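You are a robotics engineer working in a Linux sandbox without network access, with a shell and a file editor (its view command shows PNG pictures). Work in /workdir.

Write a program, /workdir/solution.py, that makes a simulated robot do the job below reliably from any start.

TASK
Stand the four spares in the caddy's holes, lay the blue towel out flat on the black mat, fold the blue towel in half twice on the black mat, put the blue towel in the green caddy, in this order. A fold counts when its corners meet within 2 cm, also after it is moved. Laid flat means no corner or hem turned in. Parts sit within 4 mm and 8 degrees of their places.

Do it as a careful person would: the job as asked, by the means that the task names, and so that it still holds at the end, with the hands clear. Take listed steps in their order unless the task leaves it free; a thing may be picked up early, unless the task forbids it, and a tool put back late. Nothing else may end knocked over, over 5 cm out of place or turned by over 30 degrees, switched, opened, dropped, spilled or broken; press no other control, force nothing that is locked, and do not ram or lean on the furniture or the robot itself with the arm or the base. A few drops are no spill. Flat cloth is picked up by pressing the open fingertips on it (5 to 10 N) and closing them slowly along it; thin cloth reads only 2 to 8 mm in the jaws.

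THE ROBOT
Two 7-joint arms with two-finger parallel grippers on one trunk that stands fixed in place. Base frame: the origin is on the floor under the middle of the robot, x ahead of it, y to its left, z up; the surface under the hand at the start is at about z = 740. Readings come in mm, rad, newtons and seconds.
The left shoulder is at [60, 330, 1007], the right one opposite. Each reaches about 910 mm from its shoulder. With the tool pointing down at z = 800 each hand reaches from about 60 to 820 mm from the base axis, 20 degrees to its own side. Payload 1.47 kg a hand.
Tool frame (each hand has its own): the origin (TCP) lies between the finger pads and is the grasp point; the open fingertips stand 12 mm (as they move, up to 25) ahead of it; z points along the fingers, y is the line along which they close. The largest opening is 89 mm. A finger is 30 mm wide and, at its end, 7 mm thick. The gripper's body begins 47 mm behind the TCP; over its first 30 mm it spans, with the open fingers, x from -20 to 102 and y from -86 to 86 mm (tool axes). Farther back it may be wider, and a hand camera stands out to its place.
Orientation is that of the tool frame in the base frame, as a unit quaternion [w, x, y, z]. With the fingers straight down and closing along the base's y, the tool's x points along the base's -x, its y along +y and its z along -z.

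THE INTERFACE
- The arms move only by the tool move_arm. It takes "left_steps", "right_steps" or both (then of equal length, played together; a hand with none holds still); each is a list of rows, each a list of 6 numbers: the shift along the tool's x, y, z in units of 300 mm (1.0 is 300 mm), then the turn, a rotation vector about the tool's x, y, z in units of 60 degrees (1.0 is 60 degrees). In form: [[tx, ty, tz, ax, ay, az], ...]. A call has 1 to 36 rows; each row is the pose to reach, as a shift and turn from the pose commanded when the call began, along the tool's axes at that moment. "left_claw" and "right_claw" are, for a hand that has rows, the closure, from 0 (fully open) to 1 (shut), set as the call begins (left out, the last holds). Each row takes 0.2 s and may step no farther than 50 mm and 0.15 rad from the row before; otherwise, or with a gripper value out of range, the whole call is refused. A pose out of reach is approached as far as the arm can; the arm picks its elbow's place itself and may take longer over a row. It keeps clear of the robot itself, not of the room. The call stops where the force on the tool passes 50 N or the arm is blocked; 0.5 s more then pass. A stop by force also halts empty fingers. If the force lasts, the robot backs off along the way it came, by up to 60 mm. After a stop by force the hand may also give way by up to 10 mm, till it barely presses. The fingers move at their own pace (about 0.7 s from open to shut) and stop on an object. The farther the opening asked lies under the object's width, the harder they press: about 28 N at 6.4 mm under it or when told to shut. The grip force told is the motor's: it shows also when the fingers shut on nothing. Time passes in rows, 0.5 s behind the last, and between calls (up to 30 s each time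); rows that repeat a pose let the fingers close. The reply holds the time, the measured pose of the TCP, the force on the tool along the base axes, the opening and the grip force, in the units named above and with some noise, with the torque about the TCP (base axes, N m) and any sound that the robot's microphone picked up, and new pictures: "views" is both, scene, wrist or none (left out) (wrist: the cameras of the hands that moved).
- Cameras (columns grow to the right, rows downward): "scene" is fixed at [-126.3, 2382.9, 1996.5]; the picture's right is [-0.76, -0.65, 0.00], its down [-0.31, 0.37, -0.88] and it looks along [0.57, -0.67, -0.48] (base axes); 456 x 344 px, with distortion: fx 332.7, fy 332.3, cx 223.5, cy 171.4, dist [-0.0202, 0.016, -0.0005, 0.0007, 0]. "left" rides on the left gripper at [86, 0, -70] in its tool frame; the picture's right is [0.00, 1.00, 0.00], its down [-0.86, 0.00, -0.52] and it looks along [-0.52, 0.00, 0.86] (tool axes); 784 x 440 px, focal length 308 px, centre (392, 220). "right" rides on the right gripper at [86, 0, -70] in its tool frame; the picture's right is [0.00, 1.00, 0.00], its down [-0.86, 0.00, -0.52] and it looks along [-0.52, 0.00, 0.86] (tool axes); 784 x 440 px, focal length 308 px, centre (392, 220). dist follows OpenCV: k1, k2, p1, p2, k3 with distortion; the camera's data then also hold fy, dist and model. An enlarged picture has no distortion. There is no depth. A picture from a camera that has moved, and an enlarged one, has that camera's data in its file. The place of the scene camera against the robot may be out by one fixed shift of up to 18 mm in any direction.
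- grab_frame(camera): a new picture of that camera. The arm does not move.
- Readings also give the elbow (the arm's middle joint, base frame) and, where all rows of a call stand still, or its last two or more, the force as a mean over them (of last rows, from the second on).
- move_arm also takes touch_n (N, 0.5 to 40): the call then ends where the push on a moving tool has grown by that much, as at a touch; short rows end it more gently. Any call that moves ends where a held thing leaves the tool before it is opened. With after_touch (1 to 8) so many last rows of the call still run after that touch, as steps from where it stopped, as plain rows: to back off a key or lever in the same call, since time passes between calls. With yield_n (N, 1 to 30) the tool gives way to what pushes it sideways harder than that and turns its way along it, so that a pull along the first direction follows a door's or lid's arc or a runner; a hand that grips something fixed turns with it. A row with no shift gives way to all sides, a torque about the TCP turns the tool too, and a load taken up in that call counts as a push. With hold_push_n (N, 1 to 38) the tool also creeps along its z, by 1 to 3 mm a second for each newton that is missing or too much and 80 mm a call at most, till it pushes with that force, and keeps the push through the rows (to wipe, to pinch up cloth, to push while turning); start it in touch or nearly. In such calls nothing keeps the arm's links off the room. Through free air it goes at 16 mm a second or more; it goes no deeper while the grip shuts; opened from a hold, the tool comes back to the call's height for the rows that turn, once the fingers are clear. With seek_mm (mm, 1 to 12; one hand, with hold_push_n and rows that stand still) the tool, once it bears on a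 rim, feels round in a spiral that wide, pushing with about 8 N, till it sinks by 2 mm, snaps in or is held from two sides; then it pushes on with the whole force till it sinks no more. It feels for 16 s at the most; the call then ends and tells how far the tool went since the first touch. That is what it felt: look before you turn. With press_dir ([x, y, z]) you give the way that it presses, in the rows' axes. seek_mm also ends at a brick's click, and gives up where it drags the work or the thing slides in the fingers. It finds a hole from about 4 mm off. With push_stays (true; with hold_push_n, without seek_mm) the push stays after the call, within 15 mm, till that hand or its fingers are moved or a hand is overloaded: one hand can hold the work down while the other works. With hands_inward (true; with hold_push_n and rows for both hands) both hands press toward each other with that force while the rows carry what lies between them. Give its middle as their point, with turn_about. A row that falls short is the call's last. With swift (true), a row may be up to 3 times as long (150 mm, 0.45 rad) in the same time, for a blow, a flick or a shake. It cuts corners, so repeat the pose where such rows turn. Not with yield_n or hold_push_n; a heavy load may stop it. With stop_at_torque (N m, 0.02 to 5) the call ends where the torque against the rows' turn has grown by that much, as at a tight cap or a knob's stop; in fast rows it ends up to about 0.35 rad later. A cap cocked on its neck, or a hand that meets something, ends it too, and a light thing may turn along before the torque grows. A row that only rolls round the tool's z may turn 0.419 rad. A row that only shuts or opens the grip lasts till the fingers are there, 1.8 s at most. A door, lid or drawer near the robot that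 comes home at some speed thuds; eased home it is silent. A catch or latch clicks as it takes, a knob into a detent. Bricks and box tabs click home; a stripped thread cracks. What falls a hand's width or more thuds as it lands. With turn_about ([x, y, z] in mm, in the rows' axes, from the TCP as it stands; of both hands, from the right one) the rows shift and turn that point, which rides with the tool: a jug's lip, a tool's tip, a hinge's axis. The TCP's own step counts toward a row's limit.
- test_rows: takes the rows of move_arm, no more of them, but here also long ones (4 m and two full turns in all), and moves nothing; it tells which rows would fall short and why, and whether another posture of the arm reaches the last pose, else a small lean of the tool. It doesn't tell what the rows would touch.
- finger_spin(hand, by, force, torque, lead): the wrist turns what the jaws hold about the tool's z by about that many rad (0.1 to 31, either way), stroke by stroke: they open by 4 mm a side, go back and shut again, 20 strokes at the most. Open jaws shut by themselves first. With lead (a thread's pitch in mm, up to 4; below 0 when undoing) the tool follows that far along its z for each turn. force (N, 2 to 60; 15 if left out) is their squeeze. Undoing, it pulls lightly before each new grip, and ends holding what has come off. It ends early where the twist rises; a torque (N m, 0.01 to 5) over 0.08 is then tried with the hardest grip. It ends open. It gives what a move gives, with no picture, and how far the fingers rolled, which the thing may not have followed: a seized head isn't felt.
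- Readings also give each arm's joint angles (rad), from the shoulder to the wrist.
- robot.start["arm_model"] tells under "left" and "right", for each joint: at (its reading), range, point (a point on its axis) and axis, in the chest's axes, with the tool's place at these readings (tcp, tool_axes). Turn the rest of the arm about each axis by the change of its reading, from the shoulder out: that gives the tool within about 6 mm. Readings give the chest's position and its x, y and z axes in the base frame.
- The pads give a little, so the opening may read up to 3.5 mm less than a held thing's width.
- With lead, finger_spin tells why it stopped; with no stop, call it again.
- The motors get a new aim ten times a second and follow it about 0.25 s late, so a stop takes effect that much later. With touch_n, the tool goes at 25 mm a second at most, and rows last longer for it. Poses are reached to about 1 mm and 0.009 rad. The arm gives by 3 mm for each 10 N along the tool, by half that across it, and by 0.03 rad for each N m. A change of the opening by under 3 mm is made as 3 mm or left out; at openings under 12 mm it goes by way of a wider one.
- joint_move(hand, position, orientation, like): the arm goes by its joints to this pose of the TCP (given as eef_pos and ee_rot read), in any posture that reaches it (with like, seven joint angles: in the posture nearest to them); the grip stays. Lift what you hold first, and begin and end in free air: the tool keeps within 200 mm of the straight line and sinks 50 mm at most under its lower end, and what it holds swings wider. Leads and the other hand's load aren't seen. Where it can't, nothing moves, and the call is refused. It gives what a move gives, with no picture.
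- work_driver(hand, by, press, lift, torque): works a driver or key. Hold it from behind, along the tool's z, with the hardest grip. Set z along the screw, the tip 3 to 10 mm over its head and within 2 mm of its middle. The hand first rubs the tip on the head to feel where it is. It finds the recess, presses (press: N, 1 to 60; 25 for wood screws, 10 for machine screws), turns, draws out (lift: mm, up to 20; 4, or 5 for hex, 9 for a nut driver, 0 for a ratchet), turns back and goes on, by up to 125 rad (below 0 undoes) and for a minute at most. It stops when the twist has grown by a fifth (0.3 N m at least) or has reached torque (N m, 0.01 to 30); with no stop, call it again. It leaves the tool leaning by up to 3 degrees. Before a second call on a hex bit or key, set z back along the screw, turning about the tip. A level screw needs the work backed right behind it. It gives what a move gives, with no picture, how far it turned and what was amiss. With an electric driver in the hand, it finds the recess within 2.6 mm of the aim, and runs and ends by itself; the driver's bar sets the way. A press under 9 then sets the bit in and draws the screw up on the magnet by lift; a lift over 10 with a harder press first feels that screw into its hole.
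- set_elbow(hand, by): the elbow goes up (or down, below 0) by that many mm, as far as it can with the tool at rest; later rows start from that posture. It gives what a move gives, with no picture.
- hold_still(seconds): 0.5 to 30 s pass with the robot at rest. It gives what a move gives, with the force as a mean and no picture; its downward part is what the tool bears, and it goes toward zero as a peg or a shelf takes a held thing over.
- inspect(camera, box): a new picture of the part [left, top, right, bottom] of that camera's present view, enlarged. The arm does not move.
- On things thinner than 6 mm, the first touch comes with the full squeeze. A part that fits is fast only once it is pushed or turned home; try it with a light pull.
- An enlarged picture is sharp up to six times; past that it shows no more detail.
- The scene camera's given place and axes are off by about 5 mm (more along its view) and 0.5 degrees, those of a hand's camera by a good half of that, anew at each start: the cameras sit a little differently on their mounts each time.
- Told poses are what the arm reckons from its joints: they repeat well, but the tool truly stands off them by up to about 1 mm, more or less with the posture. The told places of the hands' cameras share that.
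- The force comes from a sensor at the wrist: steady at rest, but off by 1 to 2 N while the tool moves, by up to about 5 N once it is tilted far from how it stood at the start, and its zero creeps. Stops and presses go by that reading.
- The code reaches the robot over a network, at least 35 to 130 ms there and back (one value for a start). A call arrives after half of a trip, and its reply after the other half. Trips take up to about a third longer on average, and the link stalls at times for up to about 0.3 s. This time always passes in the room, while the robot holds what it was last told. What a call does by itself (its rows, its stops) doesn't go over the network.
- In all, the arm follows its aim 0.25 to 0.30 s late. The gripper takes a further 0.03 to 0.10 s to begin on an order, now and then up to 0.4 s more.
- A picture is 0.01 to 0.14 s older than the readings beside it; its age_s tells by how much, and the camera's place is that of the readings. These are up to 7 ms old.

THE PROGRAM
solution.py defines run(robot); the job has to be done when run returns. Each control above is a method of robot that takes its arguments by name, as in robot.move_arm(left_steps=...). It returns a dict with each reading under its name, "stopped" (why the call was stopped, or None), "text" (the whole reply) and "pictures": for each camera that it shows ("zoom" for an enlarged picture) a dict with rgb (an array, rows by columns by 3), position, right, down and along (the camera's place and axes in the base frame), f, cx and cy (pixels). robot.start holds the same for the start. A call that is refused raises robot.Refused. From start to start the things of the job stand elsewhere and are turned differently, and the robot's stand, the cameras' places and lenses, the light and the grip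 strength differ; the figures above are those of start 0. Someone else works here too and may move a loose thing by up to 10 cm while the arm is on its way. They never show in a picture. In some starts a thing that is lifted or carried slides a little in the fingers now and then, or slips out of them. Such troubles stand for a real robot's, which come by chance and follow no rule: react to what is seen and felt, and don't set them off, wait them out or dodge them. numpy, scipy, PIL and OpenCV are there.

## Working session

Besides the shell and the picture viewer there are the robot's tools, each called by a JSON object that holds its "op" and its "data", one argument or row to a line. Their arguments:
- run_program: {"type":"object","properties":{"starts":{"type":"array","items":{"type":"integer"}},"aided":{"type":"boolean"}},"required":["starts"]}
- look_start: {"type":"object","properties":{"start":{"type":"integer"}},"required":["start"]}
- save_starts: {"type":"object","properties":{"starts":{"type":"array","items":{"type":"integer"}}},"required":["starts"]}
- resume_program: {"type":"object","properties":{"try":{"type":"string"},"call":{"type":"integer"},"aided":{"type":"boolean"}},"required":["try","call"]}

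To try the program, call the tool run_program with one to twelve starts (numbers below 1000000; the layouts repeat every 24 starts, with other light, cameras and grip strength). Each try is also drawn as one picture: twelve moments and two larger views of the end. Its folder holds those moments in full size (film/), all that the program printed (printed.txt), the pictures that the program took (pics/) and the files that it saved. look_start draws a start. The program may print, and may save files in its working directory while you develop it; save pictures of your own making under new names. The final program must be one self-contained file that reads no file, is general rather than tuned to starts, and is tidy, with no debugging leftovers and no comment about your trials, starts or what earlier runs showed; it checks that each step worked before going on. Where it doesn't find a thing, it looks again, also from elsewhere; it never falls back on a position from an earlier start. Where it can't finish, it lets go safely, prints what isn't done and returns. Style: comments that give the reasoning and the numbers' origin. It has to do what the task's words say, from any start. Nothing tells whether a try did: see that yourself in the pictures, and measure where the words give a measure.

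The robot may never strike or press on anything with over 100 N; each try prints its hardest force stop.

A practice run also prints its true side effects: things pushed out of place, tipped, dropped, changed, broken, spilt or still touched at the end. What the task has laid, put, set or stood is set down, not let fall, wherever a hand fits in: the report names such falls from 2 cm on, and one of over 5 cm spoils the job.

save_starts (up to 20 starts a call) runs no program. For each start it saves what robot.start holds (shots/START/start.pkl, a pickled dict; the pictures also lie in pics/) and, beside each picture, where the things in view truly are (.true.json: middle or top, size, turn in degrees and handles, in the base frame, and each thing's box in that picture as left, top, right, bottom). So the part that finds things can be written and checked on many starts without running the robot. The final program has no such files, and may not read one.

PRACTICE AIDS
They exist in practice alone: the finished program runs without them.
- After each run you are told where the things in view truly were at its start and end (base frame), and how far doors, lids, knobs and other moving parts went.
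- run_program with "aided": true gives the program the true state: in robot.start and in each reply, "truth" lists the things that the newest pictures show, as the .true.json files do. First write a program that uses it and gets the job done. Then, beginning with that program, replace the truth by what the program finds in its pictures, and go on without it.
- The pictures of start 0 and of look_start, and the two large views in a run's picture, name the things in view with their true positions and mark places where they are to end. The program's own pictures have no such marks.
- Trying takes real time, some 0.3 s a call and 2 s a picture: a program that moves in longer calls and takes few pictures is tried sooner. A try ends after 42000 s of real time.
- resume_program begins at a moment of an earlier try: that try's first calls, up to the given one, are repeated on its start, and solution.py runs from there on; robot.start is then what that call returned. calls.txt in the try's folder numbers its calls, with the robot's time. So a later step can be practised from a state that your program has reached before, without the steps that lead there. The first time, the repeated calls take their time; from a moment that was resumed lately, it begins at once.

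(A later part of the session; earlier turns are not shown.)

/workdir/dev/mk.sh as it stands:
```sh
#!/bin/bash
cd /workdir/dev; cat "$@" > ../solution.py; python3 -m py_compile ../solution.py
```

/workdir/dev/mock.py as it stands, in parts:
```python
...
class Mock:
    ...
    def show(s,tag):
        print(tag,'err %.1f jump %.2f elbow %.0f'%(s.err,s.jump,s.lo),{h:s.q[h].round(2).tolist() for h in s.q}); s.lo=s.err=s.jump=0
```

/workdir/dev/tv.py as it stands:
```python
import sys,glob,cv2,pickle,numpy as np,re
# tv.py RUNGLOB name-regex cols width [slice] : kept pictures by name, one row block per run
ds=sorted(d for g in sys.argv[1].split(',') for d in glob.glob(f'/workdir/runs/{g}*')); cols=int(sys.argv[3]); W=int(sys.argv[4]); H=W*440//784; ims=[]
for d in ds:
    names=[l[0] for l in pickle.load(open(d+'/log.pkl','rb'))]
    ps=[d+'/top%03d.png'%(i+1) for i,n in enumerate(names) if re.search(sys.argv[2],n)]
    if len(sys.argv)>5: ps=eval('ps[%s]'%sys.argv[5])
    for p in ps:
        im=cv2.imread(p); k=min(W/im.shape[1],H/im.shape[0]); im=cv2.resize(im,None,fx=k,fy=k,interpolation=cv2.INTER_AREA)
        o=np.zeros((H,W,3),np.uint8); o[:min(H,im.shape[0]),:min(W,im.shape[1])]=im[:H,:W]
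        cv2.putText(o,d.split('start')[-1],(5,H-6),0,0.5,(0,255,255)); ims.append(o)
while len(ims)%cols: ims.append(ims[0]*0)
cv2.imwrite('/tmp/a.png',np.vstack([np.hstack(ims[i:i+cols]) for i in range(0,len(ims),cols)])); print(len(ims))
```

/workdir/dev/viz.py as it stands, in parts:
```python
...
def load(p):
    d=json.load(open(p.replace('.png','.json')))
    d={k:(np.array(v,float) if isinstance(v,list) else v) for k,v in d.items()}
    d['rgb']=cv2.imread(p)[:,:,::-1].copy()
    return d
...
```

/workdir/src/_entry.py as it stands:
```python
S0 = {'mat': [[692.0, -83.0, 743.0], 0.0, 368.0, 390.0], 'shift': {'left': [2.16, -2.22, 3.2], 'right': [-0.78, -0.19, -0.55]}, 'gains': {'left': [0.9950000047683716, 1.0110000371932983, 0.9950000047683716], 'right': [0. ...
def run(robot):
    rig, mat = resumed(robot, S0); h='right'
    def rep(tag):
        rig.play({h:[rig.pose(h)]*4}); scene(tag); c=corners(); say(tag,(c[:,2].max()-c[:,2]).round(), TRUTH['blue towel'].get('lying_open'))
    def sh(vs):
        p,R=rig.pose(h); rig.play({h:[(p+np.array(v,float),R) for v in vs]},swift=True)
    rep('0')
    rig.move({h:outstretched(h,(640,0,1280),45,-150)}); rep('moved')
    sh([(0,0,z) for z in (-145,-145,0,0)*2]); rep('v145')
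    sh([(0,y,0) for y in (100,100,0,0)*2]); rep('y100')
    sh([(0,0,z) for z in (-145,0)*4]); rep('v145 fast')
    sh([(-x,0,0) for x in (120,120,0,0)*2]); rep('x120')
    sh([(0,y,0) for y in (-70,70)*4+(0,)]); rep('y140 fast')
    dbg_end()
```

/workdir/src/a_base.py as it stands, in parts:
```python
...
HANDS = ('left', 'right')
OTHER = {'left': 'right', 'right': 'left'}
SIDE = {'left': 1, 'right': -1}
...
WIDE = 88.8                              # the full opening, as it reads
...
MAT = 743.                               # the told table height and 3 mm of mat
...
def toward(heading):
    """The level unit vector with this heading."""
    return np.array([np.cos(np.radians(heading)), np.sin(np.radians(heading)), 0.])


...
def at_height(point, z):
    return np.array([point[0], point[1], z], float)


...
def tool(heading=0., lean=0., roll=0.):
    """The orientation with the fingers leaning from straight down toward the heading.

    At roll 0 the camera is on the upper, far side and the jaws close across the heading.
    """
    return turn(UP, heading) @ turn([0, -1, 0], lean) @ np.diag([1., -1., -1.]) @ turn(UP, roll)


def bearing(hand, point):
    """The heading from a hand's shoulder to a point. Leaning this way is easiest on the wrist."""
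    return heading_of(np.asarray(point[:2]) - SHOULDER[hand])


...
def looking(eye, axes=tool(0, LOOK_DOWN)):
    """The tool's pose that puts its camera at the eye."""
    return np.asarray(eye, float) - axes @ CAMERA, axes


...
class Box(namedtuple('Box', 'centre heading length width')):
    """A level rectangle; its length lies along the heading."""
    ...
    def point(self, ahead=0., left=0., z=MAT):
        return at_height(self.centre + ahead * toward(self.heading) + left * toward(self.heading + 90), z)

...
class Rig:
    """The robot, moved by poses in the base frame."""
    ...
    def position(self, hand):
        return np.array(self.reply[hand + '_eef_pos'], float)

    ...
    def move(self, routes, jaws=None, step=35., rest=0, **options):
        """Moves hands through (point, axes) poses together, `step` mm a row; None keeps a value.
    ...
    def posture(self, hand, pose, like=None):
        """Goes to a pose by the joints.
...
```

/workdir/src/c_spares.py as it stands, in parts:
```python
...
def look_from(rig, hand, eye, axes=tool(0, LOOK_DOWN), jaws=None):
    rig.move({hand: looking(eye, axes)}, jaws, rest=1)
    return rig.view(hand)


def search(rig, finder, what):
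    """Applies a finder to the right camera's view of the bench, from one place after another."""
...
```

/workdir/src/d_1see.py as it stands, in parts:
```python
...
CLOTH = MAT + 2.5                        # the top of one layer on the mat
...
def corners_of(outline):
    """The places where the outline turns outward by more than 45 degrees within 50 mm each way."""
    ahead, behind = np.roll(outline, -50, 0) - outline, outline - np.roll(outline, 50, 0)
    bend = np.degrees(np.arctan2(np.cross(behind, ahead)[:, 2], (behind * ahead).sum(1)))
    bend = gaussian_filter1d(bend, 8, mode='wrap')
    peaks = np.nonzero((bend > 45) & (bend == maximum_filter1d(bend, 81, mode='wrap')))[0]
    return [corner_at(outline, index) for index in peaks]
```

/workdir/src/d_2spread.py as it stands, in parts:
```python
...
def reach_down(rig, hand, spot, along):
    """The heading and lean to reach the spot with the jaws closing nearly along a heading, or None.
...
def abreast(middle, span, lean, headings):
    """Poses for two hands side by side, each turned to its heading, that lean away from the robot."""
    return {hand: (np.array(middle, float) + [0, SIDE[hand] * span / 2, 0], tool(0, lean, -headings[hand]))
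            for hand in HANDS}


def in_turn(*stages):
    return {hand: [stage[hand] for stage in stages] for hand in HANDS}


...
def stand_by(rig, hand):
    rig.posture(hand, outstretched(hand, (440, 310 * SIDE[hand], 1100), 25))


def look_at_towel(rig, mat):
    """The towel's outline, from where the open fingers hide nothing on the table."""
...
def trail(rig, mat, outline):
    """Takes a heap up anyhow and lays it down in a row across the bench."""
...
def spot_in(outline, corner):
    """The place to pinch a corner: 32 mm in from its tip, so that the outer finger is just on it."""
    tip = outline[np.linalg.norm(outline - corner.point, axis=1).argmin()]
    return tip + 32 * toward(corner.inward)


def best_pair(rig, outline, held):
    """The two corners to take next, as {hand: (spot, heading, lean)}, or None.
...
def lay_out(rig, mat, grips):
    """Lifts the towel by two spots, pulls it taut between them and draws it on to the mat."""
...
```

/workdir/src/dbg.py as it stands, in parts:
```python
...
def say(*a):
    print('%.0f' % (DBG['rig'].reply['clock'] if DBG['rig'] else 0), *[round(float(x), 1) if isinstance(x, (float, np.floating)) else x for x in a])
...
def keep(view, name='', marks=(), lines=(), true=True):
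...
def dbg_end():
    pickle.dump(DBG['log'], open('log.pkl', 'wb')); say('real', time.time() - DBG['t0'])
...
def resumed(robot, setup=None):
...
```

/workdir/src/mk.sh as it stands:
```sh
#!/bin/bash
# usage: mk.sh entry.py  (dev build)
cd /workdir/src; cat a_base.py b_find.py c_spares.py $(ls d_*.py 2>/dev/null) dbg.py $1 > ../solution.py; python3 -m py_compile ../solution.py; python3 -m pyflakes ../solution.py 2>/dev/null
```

```bash
cd /workdir/dev; cat > m4.py <<'E'
from mock import *
for f in ('a_base','b_find','c_spares','d_1see','d_2spread','dbg'): exec(open('../src/%s.py'%f).read())
m=Mock(globals()); rig=Rig(m); note=lambda *a:print('   ',*a); scene=keep=towel=lambda *a,**k:None
EMPTY=-1
mat=Box(np.array([690,-85,MAT]),0,370,390)
om=rig.move
def mv(*a,**k):
    try: om(*a,**k)
    except Setback as e: print('  !!',e)
    import inspect; f=inspect.stack()[1]
    if m.err>2 or m.jump>0.35 or m.lo<-378: m.show(f'{f.function}:{f.lineno}')
    m.lo=m.err=m.jump=0
rig.move=mv
def poly(P):
    P=np.array([[*p,CLOTH] for p in P+P[:1]],float); a=np.r_[0,np.cumsum(np.linalg.norm(np.diff(P,axis=0),axis=1))]
    p=np.array([np.interp(np.arange(a[-1]),a,c) for c in P.T]).T
    return p if cv2.contourArea(np.float32(p[:,:2]),True)>0 else p[::-1]
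def home():
    stand_by(rig,'left'); rig.posture('right', looking(np.array([560, -60, MAT + 430])))
home(); print(trail(rig,mat,poly([(650,150),(800,150),(800,290),(650,290)])))
home(); print(trail(rig,mat,poly([(650,-250),(800,-250),(800,-90),(650,-90)])))
for P,held,sp in (([(630,190),(570,0),(630,-150),(690,0)],[(630,170)],300),([(720,170),(517,25),(560,-45),(517,-115),(720,-260)],[(700,150),(700,-240)],320),
   ([(770,90),(520,90),(520,-260),(770,-260)],[(750,70),(750,-240)],320),([(830,40),(490,40),(490,-210),(830,-210)],[(800,20),(800,-190)],400),([(770,90),(520,90),(520,-260),(770,-260)],[(530,70),(530,-240)],220)):
    home(); o=poly(P); g=best_pair(rig,o,held)
    if g:
        def stretch(rig,most):
            rig.move({h:(rig.position(h)*[1,0,1]+[0,-20+SIDE[h]*sp/2,0],None) for h in HANDS}); return sp-14
        print(lay_out(rig,mat,g))
E
python3 m4.py
```

```text
    pinch [0.0]
[array([630., 170., 788.])]
    pinch [0.0]
[array([ 630., -170.,  788.])]
    corners [([630.0, 190.0], -90, 35, 0), ([630.0, -150.0], 90, 44, 0)] {'left': (array([630. , 158. , 745.5]), np.float64(-3.552713678800501e-15), 0), 'right': (array([ 630.1, -117.8,  745.5]), np.float64(1.0658141036401503e-14), 0)}
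    pinch [0.0, 0.0]
[array([769.3,  58. , 783. ]), array([ 769.3, -228. ,  783. ])]
    corners [([720.0, 170.0], -117, 54, 0), ([521.0, 28.0], -14, 99, 0), ([521.0, -118.0], 14, 99, 0), ([720.0, -260.0], 117, 54, 0)] {'left': (array([551.7,  19.9, 745.5]), np.float64(-103.98146249848861), 0), 'right': (array([ 705.2, -231.4,  745.5]), np.float64(27.23116110401282), 0)}
    pinch [0.0, 0.0]
[array([754.3,  68. , 783. ]), array([ 754.3, -238. ,  783. ])]
    corners [([770.0, 90.0], -135, 90, 0), ([520.0, 90.0], -45, 90, 0), ([520.0, -260.0], 45, 90, 0), ([770.0, -260.0], 135, 90, 0)] {'left': (array([542.6,  67.4, 745.5]), np.float64(45.0), 0), 'right': (array([ 542.6, -237.4,  745.5]), np.float64(-44.99999999999999), 0)}
    pinch [0.0, 0.0]
[array([754.3,  68. , 783. ]), array([ 754.3, -238. ,  783. ])]
    corners [([830.0, 40.0], -135, 90, 0), ([490.0, 40.0], -45, 90, 0), ([490.0, -210.0], 45, 90, 0), ([830.0, -210.0], 135, 90, 0)] {'left': (array([807.4,  17.4, 745.5]), np.float64(-42.69965375617193), 28), 'right': (array([ 512.6, -187.4,  745.5]), np.float64(-44.999999999999986), 0)}
    pinch [0.0, 0.0]
[array([708., 141., 783.]), array([ 708., -245.,  783.])]
    corners [([770.0, 90.0], -135, 90, 0), ([520.0, 90.0], -45, 90, 0), ([520.0, -260.0], 45, 90, 0), ([770.0, -260.0], 135, 90, 0)] {'left': (array([747.4,  67.4, 745.5]), np.float64(-45.00000000000001), 10), 'right': (array([ 747.4, -237.4,  745.5]), np.float64(44.99999999999999), 0)}
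pinch:41 err 0.2 jump 0.36 elbow -318 {'left': [0.29, 1.11, 0.13, 0.86, -0.05, 1.02, -0.42], 'right': [0.19, 1.0, -0.1, 1.02, 0.09, 1.13, -0.69]}
    pinch [0.0, 0.0]
[array([795.,  18., 783.]), array([ 795., -188.,  783.])]
```

{"op": "run_program", "data": {
  "starts": [0,1,5,6,7,8],
  "aided": true
}}

```text
start 0: the program ran to its end; ended at 263 s after 159 calls; force stops 0; side effects: none; picture: runs/053_start0/film.png
truly, at the start (base frame, mm): grease pot middle [671.0, -43.0, 770.0], turned -97.0 degrees; oil phial middle [623.0, -106.0, 785.0], turned -69.0 degrees; plug carton middle [727.0, -104.0, 780.0], turned -80.0 degrees; tube spanner middle [583.0, -192.0, 778.0], turned -89.0 degrees; blue towel middle [727.0, 218.0, 759.0], its own corners [[699.0, 221.0, 741.0], [672.0, 152.0, 765.0], [665.0, 182.0, 772.0], [830.0, 277.0, 741.0]], 23% lying open; black mat top [690.0, -85.0, 743.0], turned -90.0 degrees; green caddy top [648.0, -405.0, 744.0], turned -90.0 degrees; green caddy middle [675.0, -405.0, 757.0], turned -90.0 degrees
truly, at the end (base frame, mm): grease pot middle [795.0, -340.0, 771.0], turned -118.0 degrees; oil phial middle [795.0, -391.0, 786.0], turned -79.0 degrees; plug carton middle [794.0, -433.0, 781.0], turned -90.0 degrees; tube spanner middle [795.0, -475.0, 779.0], turned -120.0 degrees; blue towel middle [723.0, -104.0, 753.0], its own corners [[712.0, -62.0, 744.0], [771.0, 82.0, 773.0], [601.0, -193.0, 744.0], [685.0, -248.0, 758.0]], 36% lying open; black mat top [690.0, -85.0, 743.0], turned -90.0 degrees; green caddy top [648.0, -405.0, 744.0], turned -90.0 degrees
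119 left []
263 real 570.6

start 1: the program ran to its end; ended at 276 s after 161 calls; force stops 0; side effects: none; picture: runs/053_start1/film.png
truly, at the start (base frame, mm): grease pot middle [620.0, -47.0, 770.0], turned -89.0 degrees; oil phial middle [707.0, -102.0, 785.0], turned -69.0 degrees; plug carton middle [709.0, -173.0, 780.0], turned -66.0 degrees; tube spanner middle [586.0, -175.0, 778.0], turned -71.0 degrees; blue towel middle [727.0, 218.0, 759.0], its own corners [[699.0, 221.0, 741.0], [672.0, 152.0, 765.0], [665.0, 182.0, 772.0], [830.0, 277.0, 741.0]], 23% lying open; black mat top [690.0, -85.0, 743.0], turned -90.0 degrees; green caddy top [648.0, -405.0, 744.0], turned -90.0 degrees
truly, at the end (base frame, mm): grease pot middle [795.0, -341.0, 771.0], turned -99.0 degrees; oil phial middle [796.0, -391.0, 786.0], turned -79.0 degrees; plug carton middle [795.0, -434.0, 781.0], turned -90.0 degrees; tube spanner middle [795.0, -474.0, 779.0], turned -101.0 degrees; blue towel middle [706.0, -58.0, 749.0], its own corners [[683.0, 104.0, 746.0], [573.0, 28.0, 744.0], [731.0, -268.0, 749.0], [605.0, -133.0, 745.0]], 50% lying open; black mat top [690.0, -85.0, 743.0], turned -90.0 degrees; green caddy top [648.0, -405.0, 744.0], turned -90.0 degrees
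118 left []
276 real 647.8

start 5: the program ran to its end; ended at 280 s after 163 calls; force stops 0; side effects: none; picture: runs/053_start5/film.png
truly, at the start (base frame, mm): grease pot middle [641.0, -32.0, 770.0], turned -106.0 degrees; oil phial middle [735.0, -223.0, 785.0], turned -78.0 degrees; plug carton middle [659.0, -211.0, 780.0], turned -124.0 degrees; tube spanner middle [610.0, -180.0, 778.0], turned -96.0 degrees; blue towel middle [727.0, 218.0, 759.0], its own corners [[699.0, 221.0, 741.0], [672.0, 152.0, 765.0], [665.0, 182.0, 772.0], [830.0, 277.0, 741.0]], 23% lying open; black mat top [690.0, -85.0, 743.0], turned -90.0 degrees; green caddy top [648.0, -405.0, 744.0], turned -90.0 degrees; green caddy middle [675.0, -405.0, 757.0], turned -90.0 degrees
truly, at the end (base frame, mm): grease pot middle [795.0, -340.0, 771.0], turned -116.0 degrees; oil phial middle [795.0, -391.0, 786.0], turned -78.0 degrees; plug carton middle [795.0, -434.0, 781.0], turned -90.0 degrees; tube spanner middle [796.0, -473.0, 779.0], turned -119.0 degrees; blue towel middle [742.0, -116.0, 750.0], its own corners [[660.0, -64.0, 744.0], [783.0, 66.0, 744.0], [589.0, -191.0, 744.0], [731.0, -214.0, 745.0]], 50% lying open; black mat top [690.0, -85.0, 743.0], turned -90.0 degrees; green caddy top [648.0, -405.0, 744.0], turned -90.0 degrees
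127 left []
280 real 657.8

start 6: the program ran to its end; ended at 296 s after 180 calls; force stops 0; side effects: none; picture: runs/053_start6/film.png
truly, at the start (base frame, mm): grease pot middle [555.0, -72.0, 770.0], turned -118.0 degrees; oil phial middle [700.0, -113.0, 785.0], turned -92.0 degrees; plug carton middle [671.0, -229.0, 780.0], turned -71.0 degrees; tube spanner middle [614.0, -135.0, 778.0], turned -111.0 degrees; blue towel middle [727.0, 218.0, 759.0], its own corners [[699.0, 221.0, 741.0], [672.0, 152.0, 765.0], [665.0, 182.0, 772.0], [830.0, 277.0, 741.0]], 23% lying open; black mat top [690.0, -85.0, 743.0], turned -90.0 degrees; green caddy top [648.0, -405.0, 744.0], turned -90.0 degrees
truly, at the end (base frame, mm): grease pot middle [794.0, -341.0, 771.0], turned -126.0 degrees; oil phial middle [794.0, -390.0, 786.0], turned -102.0 degrees; plug carton middle [793.0, -434.0, 781.0], turned -90.0 degrees; tube spanner middle [793.0, -474.0, 779.0], turned -128.0 degrees; blue towel middle [621.0, 116.0, 754.0], its own corners [[602.0, -24.0, 749.0], [693.0, 39.0, 757.0], [539.0, 154.0, 741.0], [707.0, 104.0, 745.0]], 30% lying open; black mat top [690.0, -85.0, 743.0], turned -90.0 degrees; green caddy top [646.0, -404.0, 744.0], turned -90.0 degrees
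Trying again: a move was stopped (stopped in row 3 (right hand): the held thing left the tool; the commanded pose is now the measured one).
Trying again: a move was stopped (stopped in row 3 (right hand): the held thing left the tool; the commanded pose is now the measured one).
171 left []
296 real 592.1

start 7: the program ran to its end; ended at 261 s after 151 calls; force stops 0; side effects: none; picture: runs/053_start7/film.png
truly, at the start (base frame, mm): grease pot middle [581.0, -98.0, 770.0], turned -98.0 degrees; oil phial middle [753.0, -174.0, 785.0], turned -130.0 degrees; plug carton middle [671.0, -171.0, 780.0], turned -115.0 degrees; tube spanner middle [697.0, -227.0, 778.0], turned -89.0 degrees; blue towel middle [727.0, 218.0, 759.0], its own corners [[699.0, 221.0, 741.0], [672.0, 152.0, 765.0], [665.0, 182.0, 772.0], [830.0, 277.0, 741.0]], 23% lying open; black mat top [690.0, -85.0, 743.0], turned -90.0 degrees; green caddy top [648.0, -405.0, 744.0], turned -90.0 degrees
truly, at the end (base frame, mm): grease pot middle [795.0, -341.0, 771.0], turned -107.0 degrees; oil phial middle [795.0, -391.0, 786.0], turned -140.0 degrees; plug carton middle [796.0, -434.0, 781.0], turned -90.0 degrees; tube spanner middle [795.0, -474.0, 779.0], turned -121.0 degrees; blue towel middle [800.0, -65.0, 751.0], its own corners [[770.0, 52.0, 750.0], [746.0, 110.0, 752.0], [713.0, -224.0, 744.0], [805.0, -234.0, 744.0]], 51% lying open; black mat top [690.0, -85.0, 743.0], turned -90.0 degrees; green caddy top [648.0, -405.0, 744.0], turned -90.0 degrees
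126 left []
Trying again: a move was stopped (stopped in row 2 (left hand): the held thing left the tool; the commanded pose is now the measured one).
261 real 531.9

start 8: the program ran to its end; ended at 285 s after 162 calls; force stops 0; side effects: none; picture: runs/053_start8/film.png
truly, at the start (base frame, mm): grease pot middle [600.0, -59.0, 770.0], turned -120.0 degrees; oil phial middle [727.0, -76.0, 785.0], turned -116.0 degrees; plug carton middle [649.0, -213.0, 780.0], turned -61.0 degrees; tube spanner middle [727.0, -166.0, 778.0], turned -106.0 degrees; blue towel middle [727.0, 218.0, 759.0], its own corners [[699.0, 221.0, 741.0], [672.0, 152.0, 765.0], [665.0, 182.0, 772.0], [830.0, 277.0, 741.0]], 23% lying open; black mat top [690.0, -85.0, 743.0], turned -90.0 degrees; green caddy top [648.0, -405.0, 744.0], turned -90.0 degrees
truly, at the end (base frame, mm): grease pot middle [795.0, -342.0, 771.0], turned -131.0 degrees; oil phial middle [795.0, -391.0, 786.0], turned -126.0 degrees; plug carton middle [795.0, -433.0, 781.0], turned -90.0 degrees; tube spanner middle [796.0, -474.0, 779.0], turned -136.0 degrees; blue towel middle [744.0, -108.0, 750.0], its own corners [[806.0, 42.0, 744.0], [609.0, 19.0, 746.0], [665.0, -182.0, 752.0], [743.0, -178.0, 774.0]], 52% lying open; black mat top [690.0, -85.0, 743.0], turned -90.0 degrees; green caddy top [648.0, -405.0, 744.0], turned -90.0 degrees
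solution.py:237: RuntimeWarning: divide by zero encountered in scalar divide
  joints = np.clip(joints + change * min(1, 0.3 / np.abs(change).max()), *self.limits)
122 left []
285 real 737.7
```

```bash
cd /workdir/dev; python3 tv.py 053 towel 5 400; python3 - <<'E'
import cv2,glob,pickle,numpy as np
E
cat > tc.py <<'E'
import sys,glob,cv2,pickle,numpy as np,re
# tc.py RUNGLOB name-regex cols size [slice]: kept pictures, one row per run, cropped round the blue
ds=sorted((d for g in sys.argv[1].split(',') for d in glob.glob(f'/workdir/runs/{g}*')),key=lambda d:(d.split('_')[0],int(d.split('start')[-1]))); cols=int(sys.argv[3]); W=int(sys.argv[4]); H=W*3//4; ims=[]
for d in ds:
    try: names=[l[0] for l in pickle.load(open(d+'/log.pkl','rb'))]
    except Exception: continue
    ps=[(d+'/top%03d.png'%(i+1),n,i+1) for i,n in enumerate(names) if re.search(sys.argv[2],n)]
    if len(sys.argv)>5: ps=eval('ps[%s]'%sys.argv[5])
    for p,n,i in ps:
        im=cv2.imread(p)
        if im.shape[:2]==(440,784) and n in('towel','flat','folded'): im=im[0:300,190:590]
        k=min(W/im.shape[1],H/im.shape[0]); im=cv2.resize(im,None,fx=k,fy=k,interpolation=cv2.INTER_AREA)
        o=np.zeros((H,W,3),np.uint8); o[:min(H,im.shape[0]),:min(W,im.shape[1])]=im[:H,:W]
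        cv2.putText(o,'%s/%d %s'%(d.split('start')[-1],i,n),(5,H-6),0,0.5,(0,255,255)); ims.append(o)
    while len(ims)%cols and len(ps)>1: ims.append(np.zeros((H,W,3),np.uint8))
while len(ims)%cols: ims.append(ims[0]*0)
cv2.imwrite('/tmp/a.png',np.vstack([np.hstack(ims[i:i+cols]) for i in range(0,len(ims),cols)])); print(len(ims))
E
python3 tc.py 053 towel 5 380; for s in 0 1 5; do sed -n '/SPARES DONE/,$p' ../runs/053_start$s/notes.txt | grep -E "area|pinch|span|SETB|ELBOW" | cut -c1-110; echo; done
```

```text
30
30
123 #91 area 23.7 23.0 real 109.8
136 #97 pinch [3.6]
155 #106 area 35.3 35.0 real 200.2
166 #112 pinch [8.1]
183 #121 area 30.1 30.0 real 277.8
196 #126 pinch [3.6, 3.2]
200 #128 span 245.4 [3.6, 3.2] [0.1, -2.1, -0.1] [0.5, 1.8, -0.3]
206 #131 span 245.1 [3.6, 3.2] [0.0, -2.6, -0.1] [0.3, 1.8, -0.5]
222 #140 area 56.9 53.0 real 425.8
235 #145 pinch [2.9, 3.6]
242 #147 span 333.9 [2.9, 3.6] [0.1, -3.0, -0.1] [0.3, 2.5, -0.3]
248 #150 span 334.9 [2.9, 3.6] [0.3, -3.2, -0.4] [0.4, 2.6, -0.4]

123 #89 area 24.4 23.0 real 102.4
134 #95 pinch [4.8]
154 #104 area 27.6 26.0 real 197.5
164 #109 pinch [3.9, 2.8]
170 #111 span 231.8 [3.9, 2.5] [-0.7, -0.2, 0.9] [-0.1, 0.2, -0.8]
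176 #114 span 244.6 [3.9, 2.5] [-1.0, -2.7, 0.7] [0.0, 2.1, -1.0]
193 #123 area 47.3 43.0 real 352.7
204 #128 pinch [2.0, 3.9]
208 #130 span 209.9 [2.0, 3.9] [-1.4, -2.2, 0.8] [-0.2, 1.9, -0.7]
214 #133 span 209.3 [2.0, 3.9] [-1.1, -1.5, 0.9] [0.0, 1.0, -0.7]
231 #142 area 63.5 58.0 real 482.2
246 #147 pinch [4.8, 2.0]
253 #149 span 360.3 [3.9, 2.0] [-1.0, -2.5, 0.8] [0.5, 2.5, -0.8]
258 #152 span 360.2 [3.9, 2.0] [-1.1, -2.4, 0.4] [0.2, 2.1, -1.0]

131 #91 area 24.3 23.0 real 110.5
142 #97 pinch [5.2]
161 #106 area 25.9 24.0 real 206.4
174 #111 pinch [4.9, 2.3]
180 #113 span 225.7 [4.9, 2.9] [-0.4, -2.4, -0.1] [-0.1, 1.9, -0.2]
185 #116 span 229.3 [4.9, 2.9] [-0.2, -2.1, 0.0] [0.2, 1.7, -0.5]
202 #125 area 45.8 43.0 real 377.2
213 #130 pinch [2.0, 2.9]
218 #132 span 232.8 [2.0, 2.3] [0.0, -2.4, -0.1] [-0.3, 2.1, -0.4]
224 #135 span 233.2 [2.0, 2.3] [0.1, -2.3, 0.0] [-0.1, 2.3, -0.2]
240 #144 area 64.4 61.0 real 514.8
254 #149 pinch [3.2, 4.3]
259 #151 span 300.4 [3.6, 4.3] [-0.1, -3.2, -0.1] [0.1, 2.8, 0.0]
264 #154 span 301.7 [3.6, 4.3] [0.0, -3.4, -0.4] [0.1, 3.1, -0.2]
```

View /tmp/a.png

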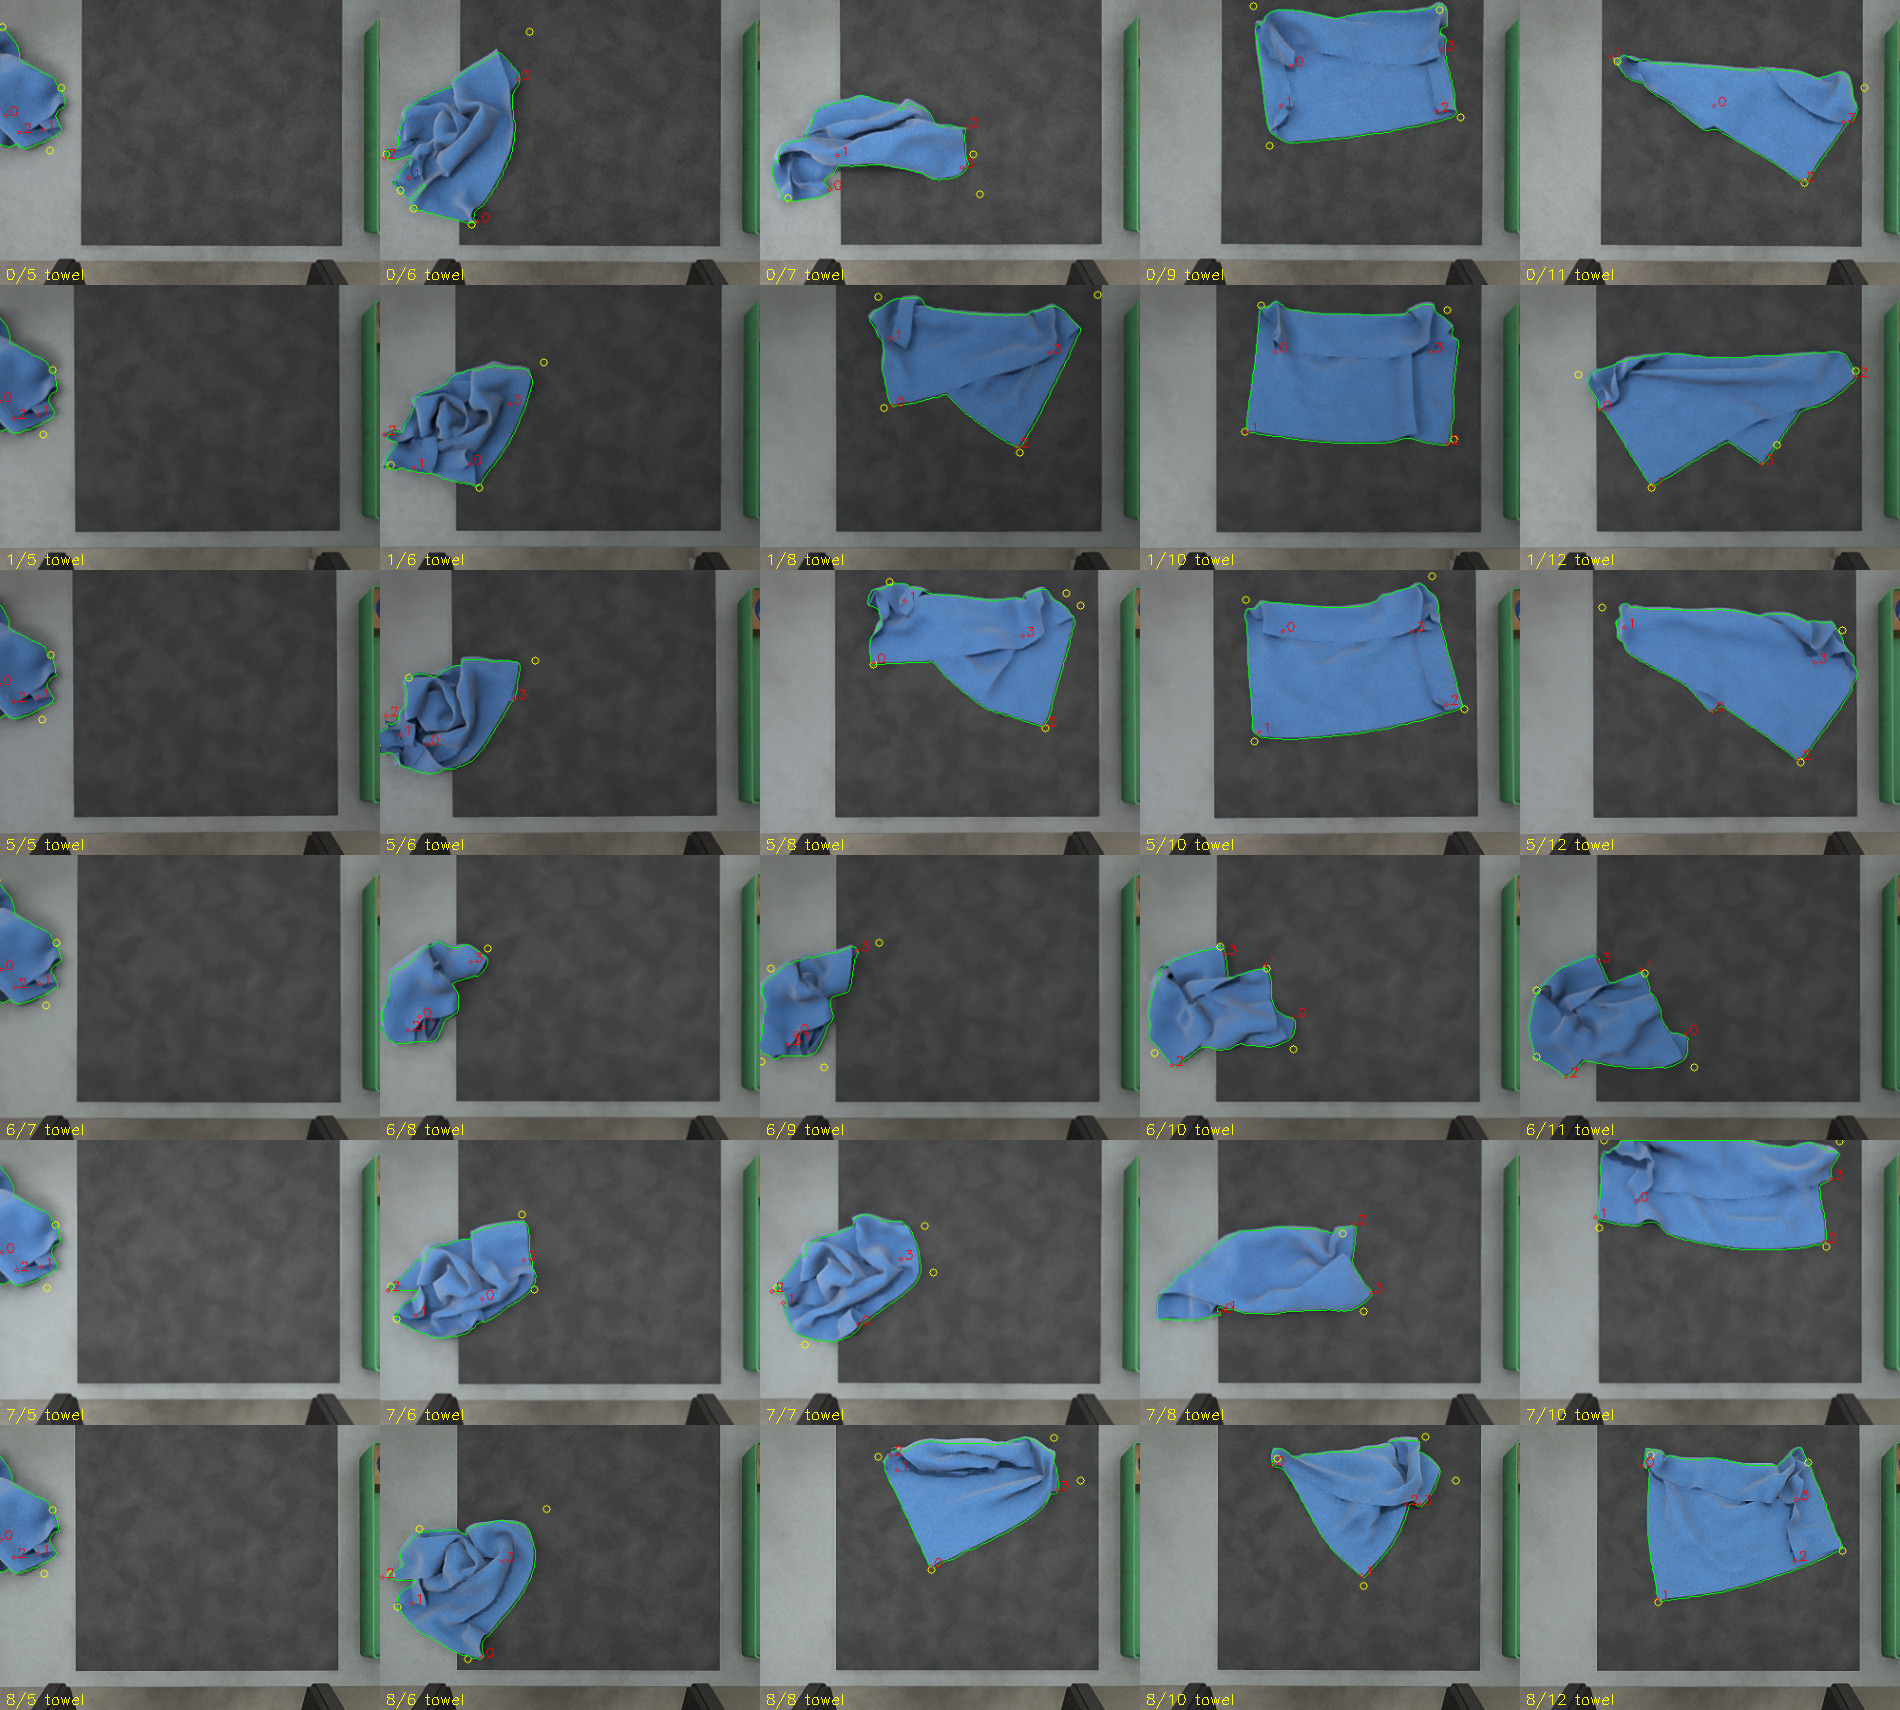

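```bash
cd /workdir/src; python3 - <<'E'
s=open('dbg.py').read()
if 'SETUPS' not in s:
    s+='''
def resumed_any(robot):
    """SETUPS: {clock: (name, setup)}"""
    name, setup = SETUPS[min(SETUPS, key=lambda c: abs(c - robot.start['clock']))]
    DBG['name'] = name; return resumed(robot, setup)
def closeup(rig, hand, p, name='close'):
    keep(look_from(rig, hand, at_height(p, MAT + 150) - 70 * toward(bearing(hand, p)), tool(bearing(hand, p), 52), WIDE), name)
'''
    open('dbg.py','w').write(s)
E
cat > res.sh <<'E'
#!/bin/bash
# res.sh entry.py RUN:CALL ... : dev build for resuming (carries the calibrations over)
cd /workdir/src; python3 - "$@" <<'P'
import sys,re
S={}
for a in sys.argv[2:]:
    r,c=a.split(':')[:2]
    setup=eval(re.search(r'SETUP (.*)',open(f'../runs/{r}/notes.txt').read()).group(1))
    t=[l.split() for l in open(f'../runs/{r}/calls.txt')]; t=[float(l[1]) for l in t if l and l[0]==c][0]
    S[t]=(a,setup)
open('_entry.py','w').write('SETUPS = %r\n'%S+open(sys.argv[1]).read())
P
./mk.sh _entry.py
E
cat > t5.py <<'E'
def lay_back(rig, mat, span, headings):
    y = mat.centre[1]
    rig.move(in_turn(abreast((800, y, MAT + 300), span, 32, headings), abreast((790, y, MAT + 265), span, 32, headings)), rest=3)
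    rig.move(in_turn(abreast((690, y, MAT + 200), span, 25, headings), abreast((610, y, MAT + 95), span, 20, headings), abreast((550, y, MAT + 38), span, 15, headings)), step=25)

def run(robot):
    rig, mat = resumed_any(robot)
    try:
        outline = look_at_towel(rig, mat)
        cs = sorted(sorted(corners_of(outline), key=lambda c: c.point[0])[:2], key=lambda c: -c.point[1])
        grips = {h: (spot_in(outline, c), *reach_down(rig, h, spot_in(outline, c), c.inward)) for h, c in zip(HANDS, cs)}
        if 'back' in DBG['name']: globals()['draw_on'] = lambda rig, mat, end, span, headings: lay_back(rig, mat, span, headings)
        lay_out(rig, mat, grips)
        outline = look_at_towel(rig, mat)
        for c in corners_of(outline):
            h = 'left' if c.point[1] > -85 else 'right'
            stand_by(rig, OTHER[h]); closeup(rig, h, c.point)
    except Setback as e: say('SETBACK', e)
    finally: dbg_end()
E
./res.sh t5.py 053_start1:142:back 053_start5:144:edge 053_start8:162:back; grep -c . ../runs/053_start8/calls.txt; tail -n 2 ../runs/053_start8/calls.txt; head -c 300 _entry.py
```

```text
162
161 284.7 s move_arm
162 284.8 s grab_frame
SETUPS = {231.4: ('053_start1:142:back', {'mat': [[690.0, -84.0, 743.0], 0.0, 368.0, 388.0], 'shift': {'left': [1.15, 0.16, -4.4], 'right': [-0.61, -1.42, 0.18]}, 'gains': {'left': [0.9620000123977661, 1.0110000371932983, 1.0290000438690186], 'right': [0.9940000176429749, 1.0119999647140503, 0.99400
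```

{"op": "resume_program", "data": {
  "try": "053_start1",
  "call": 142,
  "aided": true
}}

```text
start 1: the program ran to its end; ended at 290 s after 33 calls; force stops 0; side effects: caddy base is still touched; shop towel is still touched; picture: runs/054_start1/film.png
truly, at the start (base frame, mm): grease pot middle [620.0, -47.0, 770.0], turned -89.0 degrees; oil phial middle [707.0, -102.0, 785.0], turned -69.0 degrees; plug carton middle [709.0, -173.0, 780.0], turned -66.0 degrees; tube spanner middle [586.0, -175.0, 778.0], turned -71.0 degrees; blue towel middle [727.0, 218.0, 759.0], its own corners [[699.0, 221.0, 741.0], [672.0, 152.0, 765.0], [665.0, 182.0, 772.0], [830.0, 277.0, 741.0]], 23% lying open; black mat top [690.0, -85.0, 743.0], turned -90.0 degrees; green caddy top [648.0, -405.0, 744.0], turned -90.0 degrees
truly, at the end (base frame, mm): grease pot middle [923.0, -392.0, 771.0], turned -117.0 degrees; oil phial middle [908.0, -439.0, 786.0], turned -96.0 degrees; plug carton middle [895.0, -480.0, 781.0], turned -108.0 degrees; tube spanner middle [883.0, -518.0, 779.0], turned -118.0 degrees; blue towel middle [646.0, -83.0, 750.0], its own corners [[751.0, 73.0, 744.0], [556.0, 63.0, 744.0], [638.0, -248.0, 763.0], [740.0, -254.0, 744.0]], 66% lying open; black mat top [690.0, -85.0, 743.0], turned -90.0 degrees; green caddy top [763.0, -408.0, 744.0], turned -107.0 degrees; green caddy middle [789.0, -416.0, 757.0], turned -107.0 degrees
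290 real 583.2
```

{"op": "resume_program", "data": {
  "try": "053_start5",
  "call": 144,
  "aided": true
}}

```text
start 5: the program ran to its end; ended at 301 s after 36 calls; force stops 0; side effects: none; picture: runs/055_start5/film.png
truly, at the start (base frame, mm): grease pot middle [641.0, -32.0, 770.0], turned -106.0 degrees; oil phial middle [735.0, -223.0, 785.0], turned -78.0 degrees; plug carton middle [659.0, -211.0, 780.0], turned -124.0 degrees; tube spanner middle [610.0, -180.0, 778.0], turned -96.0 degrees; blue towel middle [727.0, 218.0, 759.0], its own corners [[699.0, 221.0, 741.0], [672.0, 152.0, 765.0], [665.0, 182.0, 772.0], [830.0, 277.0, 741.0]], 23% lying open; black mat top [690.0, -85.0, 743.0], turned -90.0 degrees; green caddy top [648.0, -405.0, 744.0], turned -90.0 degrees; green caddy middle [675.0, -405.0, 757.0], turned -90.0 degrees
truly, at the end (base frame, mm): grease pot middle [795.0, -340.0, 771.0], turned -116.0 degrees; oil phial middle [795.0, -391.0, 786.0], turned -78.0 degrees; plug carton middle [795.0, -434.0, 781.0], turned -90.0 degrees; blue towel middle [720.0, -88.0, 747.0], its own corners [[609.0, 89.0, 744.0], [785.0, 59.0, 745.0], [781.0, -233.0, 784.0], [618.0, -235.0, 744.0]], 72% lying open; black mat top [690.0, -85.0, 743.0], turned -90.0 degrees; green caddy top [648.0, -405.0, 744.0], turned -90.0 degrees; green caddy middle [675.0, -405.0, 757.0], turned -90.0 degrees
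301 real 608.3
```

```bash
cd /workdir/dev; python3 tc.py 054,055 . 7 270; cat ../runs/05[45]*/notes.txt | grep -v SETUP | cut -c1-150
```

```text
14
234 #4 TOWEL  [[769, 22, 748], [653, 65, 744], [635, -229, 744], [769, -204, 749]] 775
249 #9 pinch [2.8, 2.0]
254 #11 span 301.5 [3.1, 2.0] [-1.1, -1.9, 0.6] [0.2, 1.4, -0.5]
259 #14 span 302.9 [3.1, 2.0] [-0.7, -1.9, 0.3] [0.1, 2.0, -0.4]
259 #16 TOWEL hung [[650, 132, 893], [599, 134, 1077], [607, -183, 1067], [629, -192, 905]] 1106
276 #24 TOWEL  [[751, 73, 744], [557, 62, 744], [544, -225, 744], [740, -254, 744]] 777
242 #4 TOWEL  [[775, 9, 749], [629, 45, 744], [665, -223, 765], [777, -181, 746]] 770
256 #9 pinch [3.2, 3.6]
261 #11 span 276.1 [2.9, 3.6] [0.0, -0.5, 0.0] [0.1, 0.1, -0.3]
267 #14 span 284.5 [2.9, 3.6] [-0.1, -2.4, -0.4] [-0.2, 2.2, -0.2]
267 #16 TOWEL hung [[663, 131, 895], [600, 129, 1068], [580, -153, 1098], [643, -188, 901]] 1104
284 #24 TOWEL  [[609, 89, 744], [785, 59, 745], [781, -233, 784], [618, -235, 744]] 784
```

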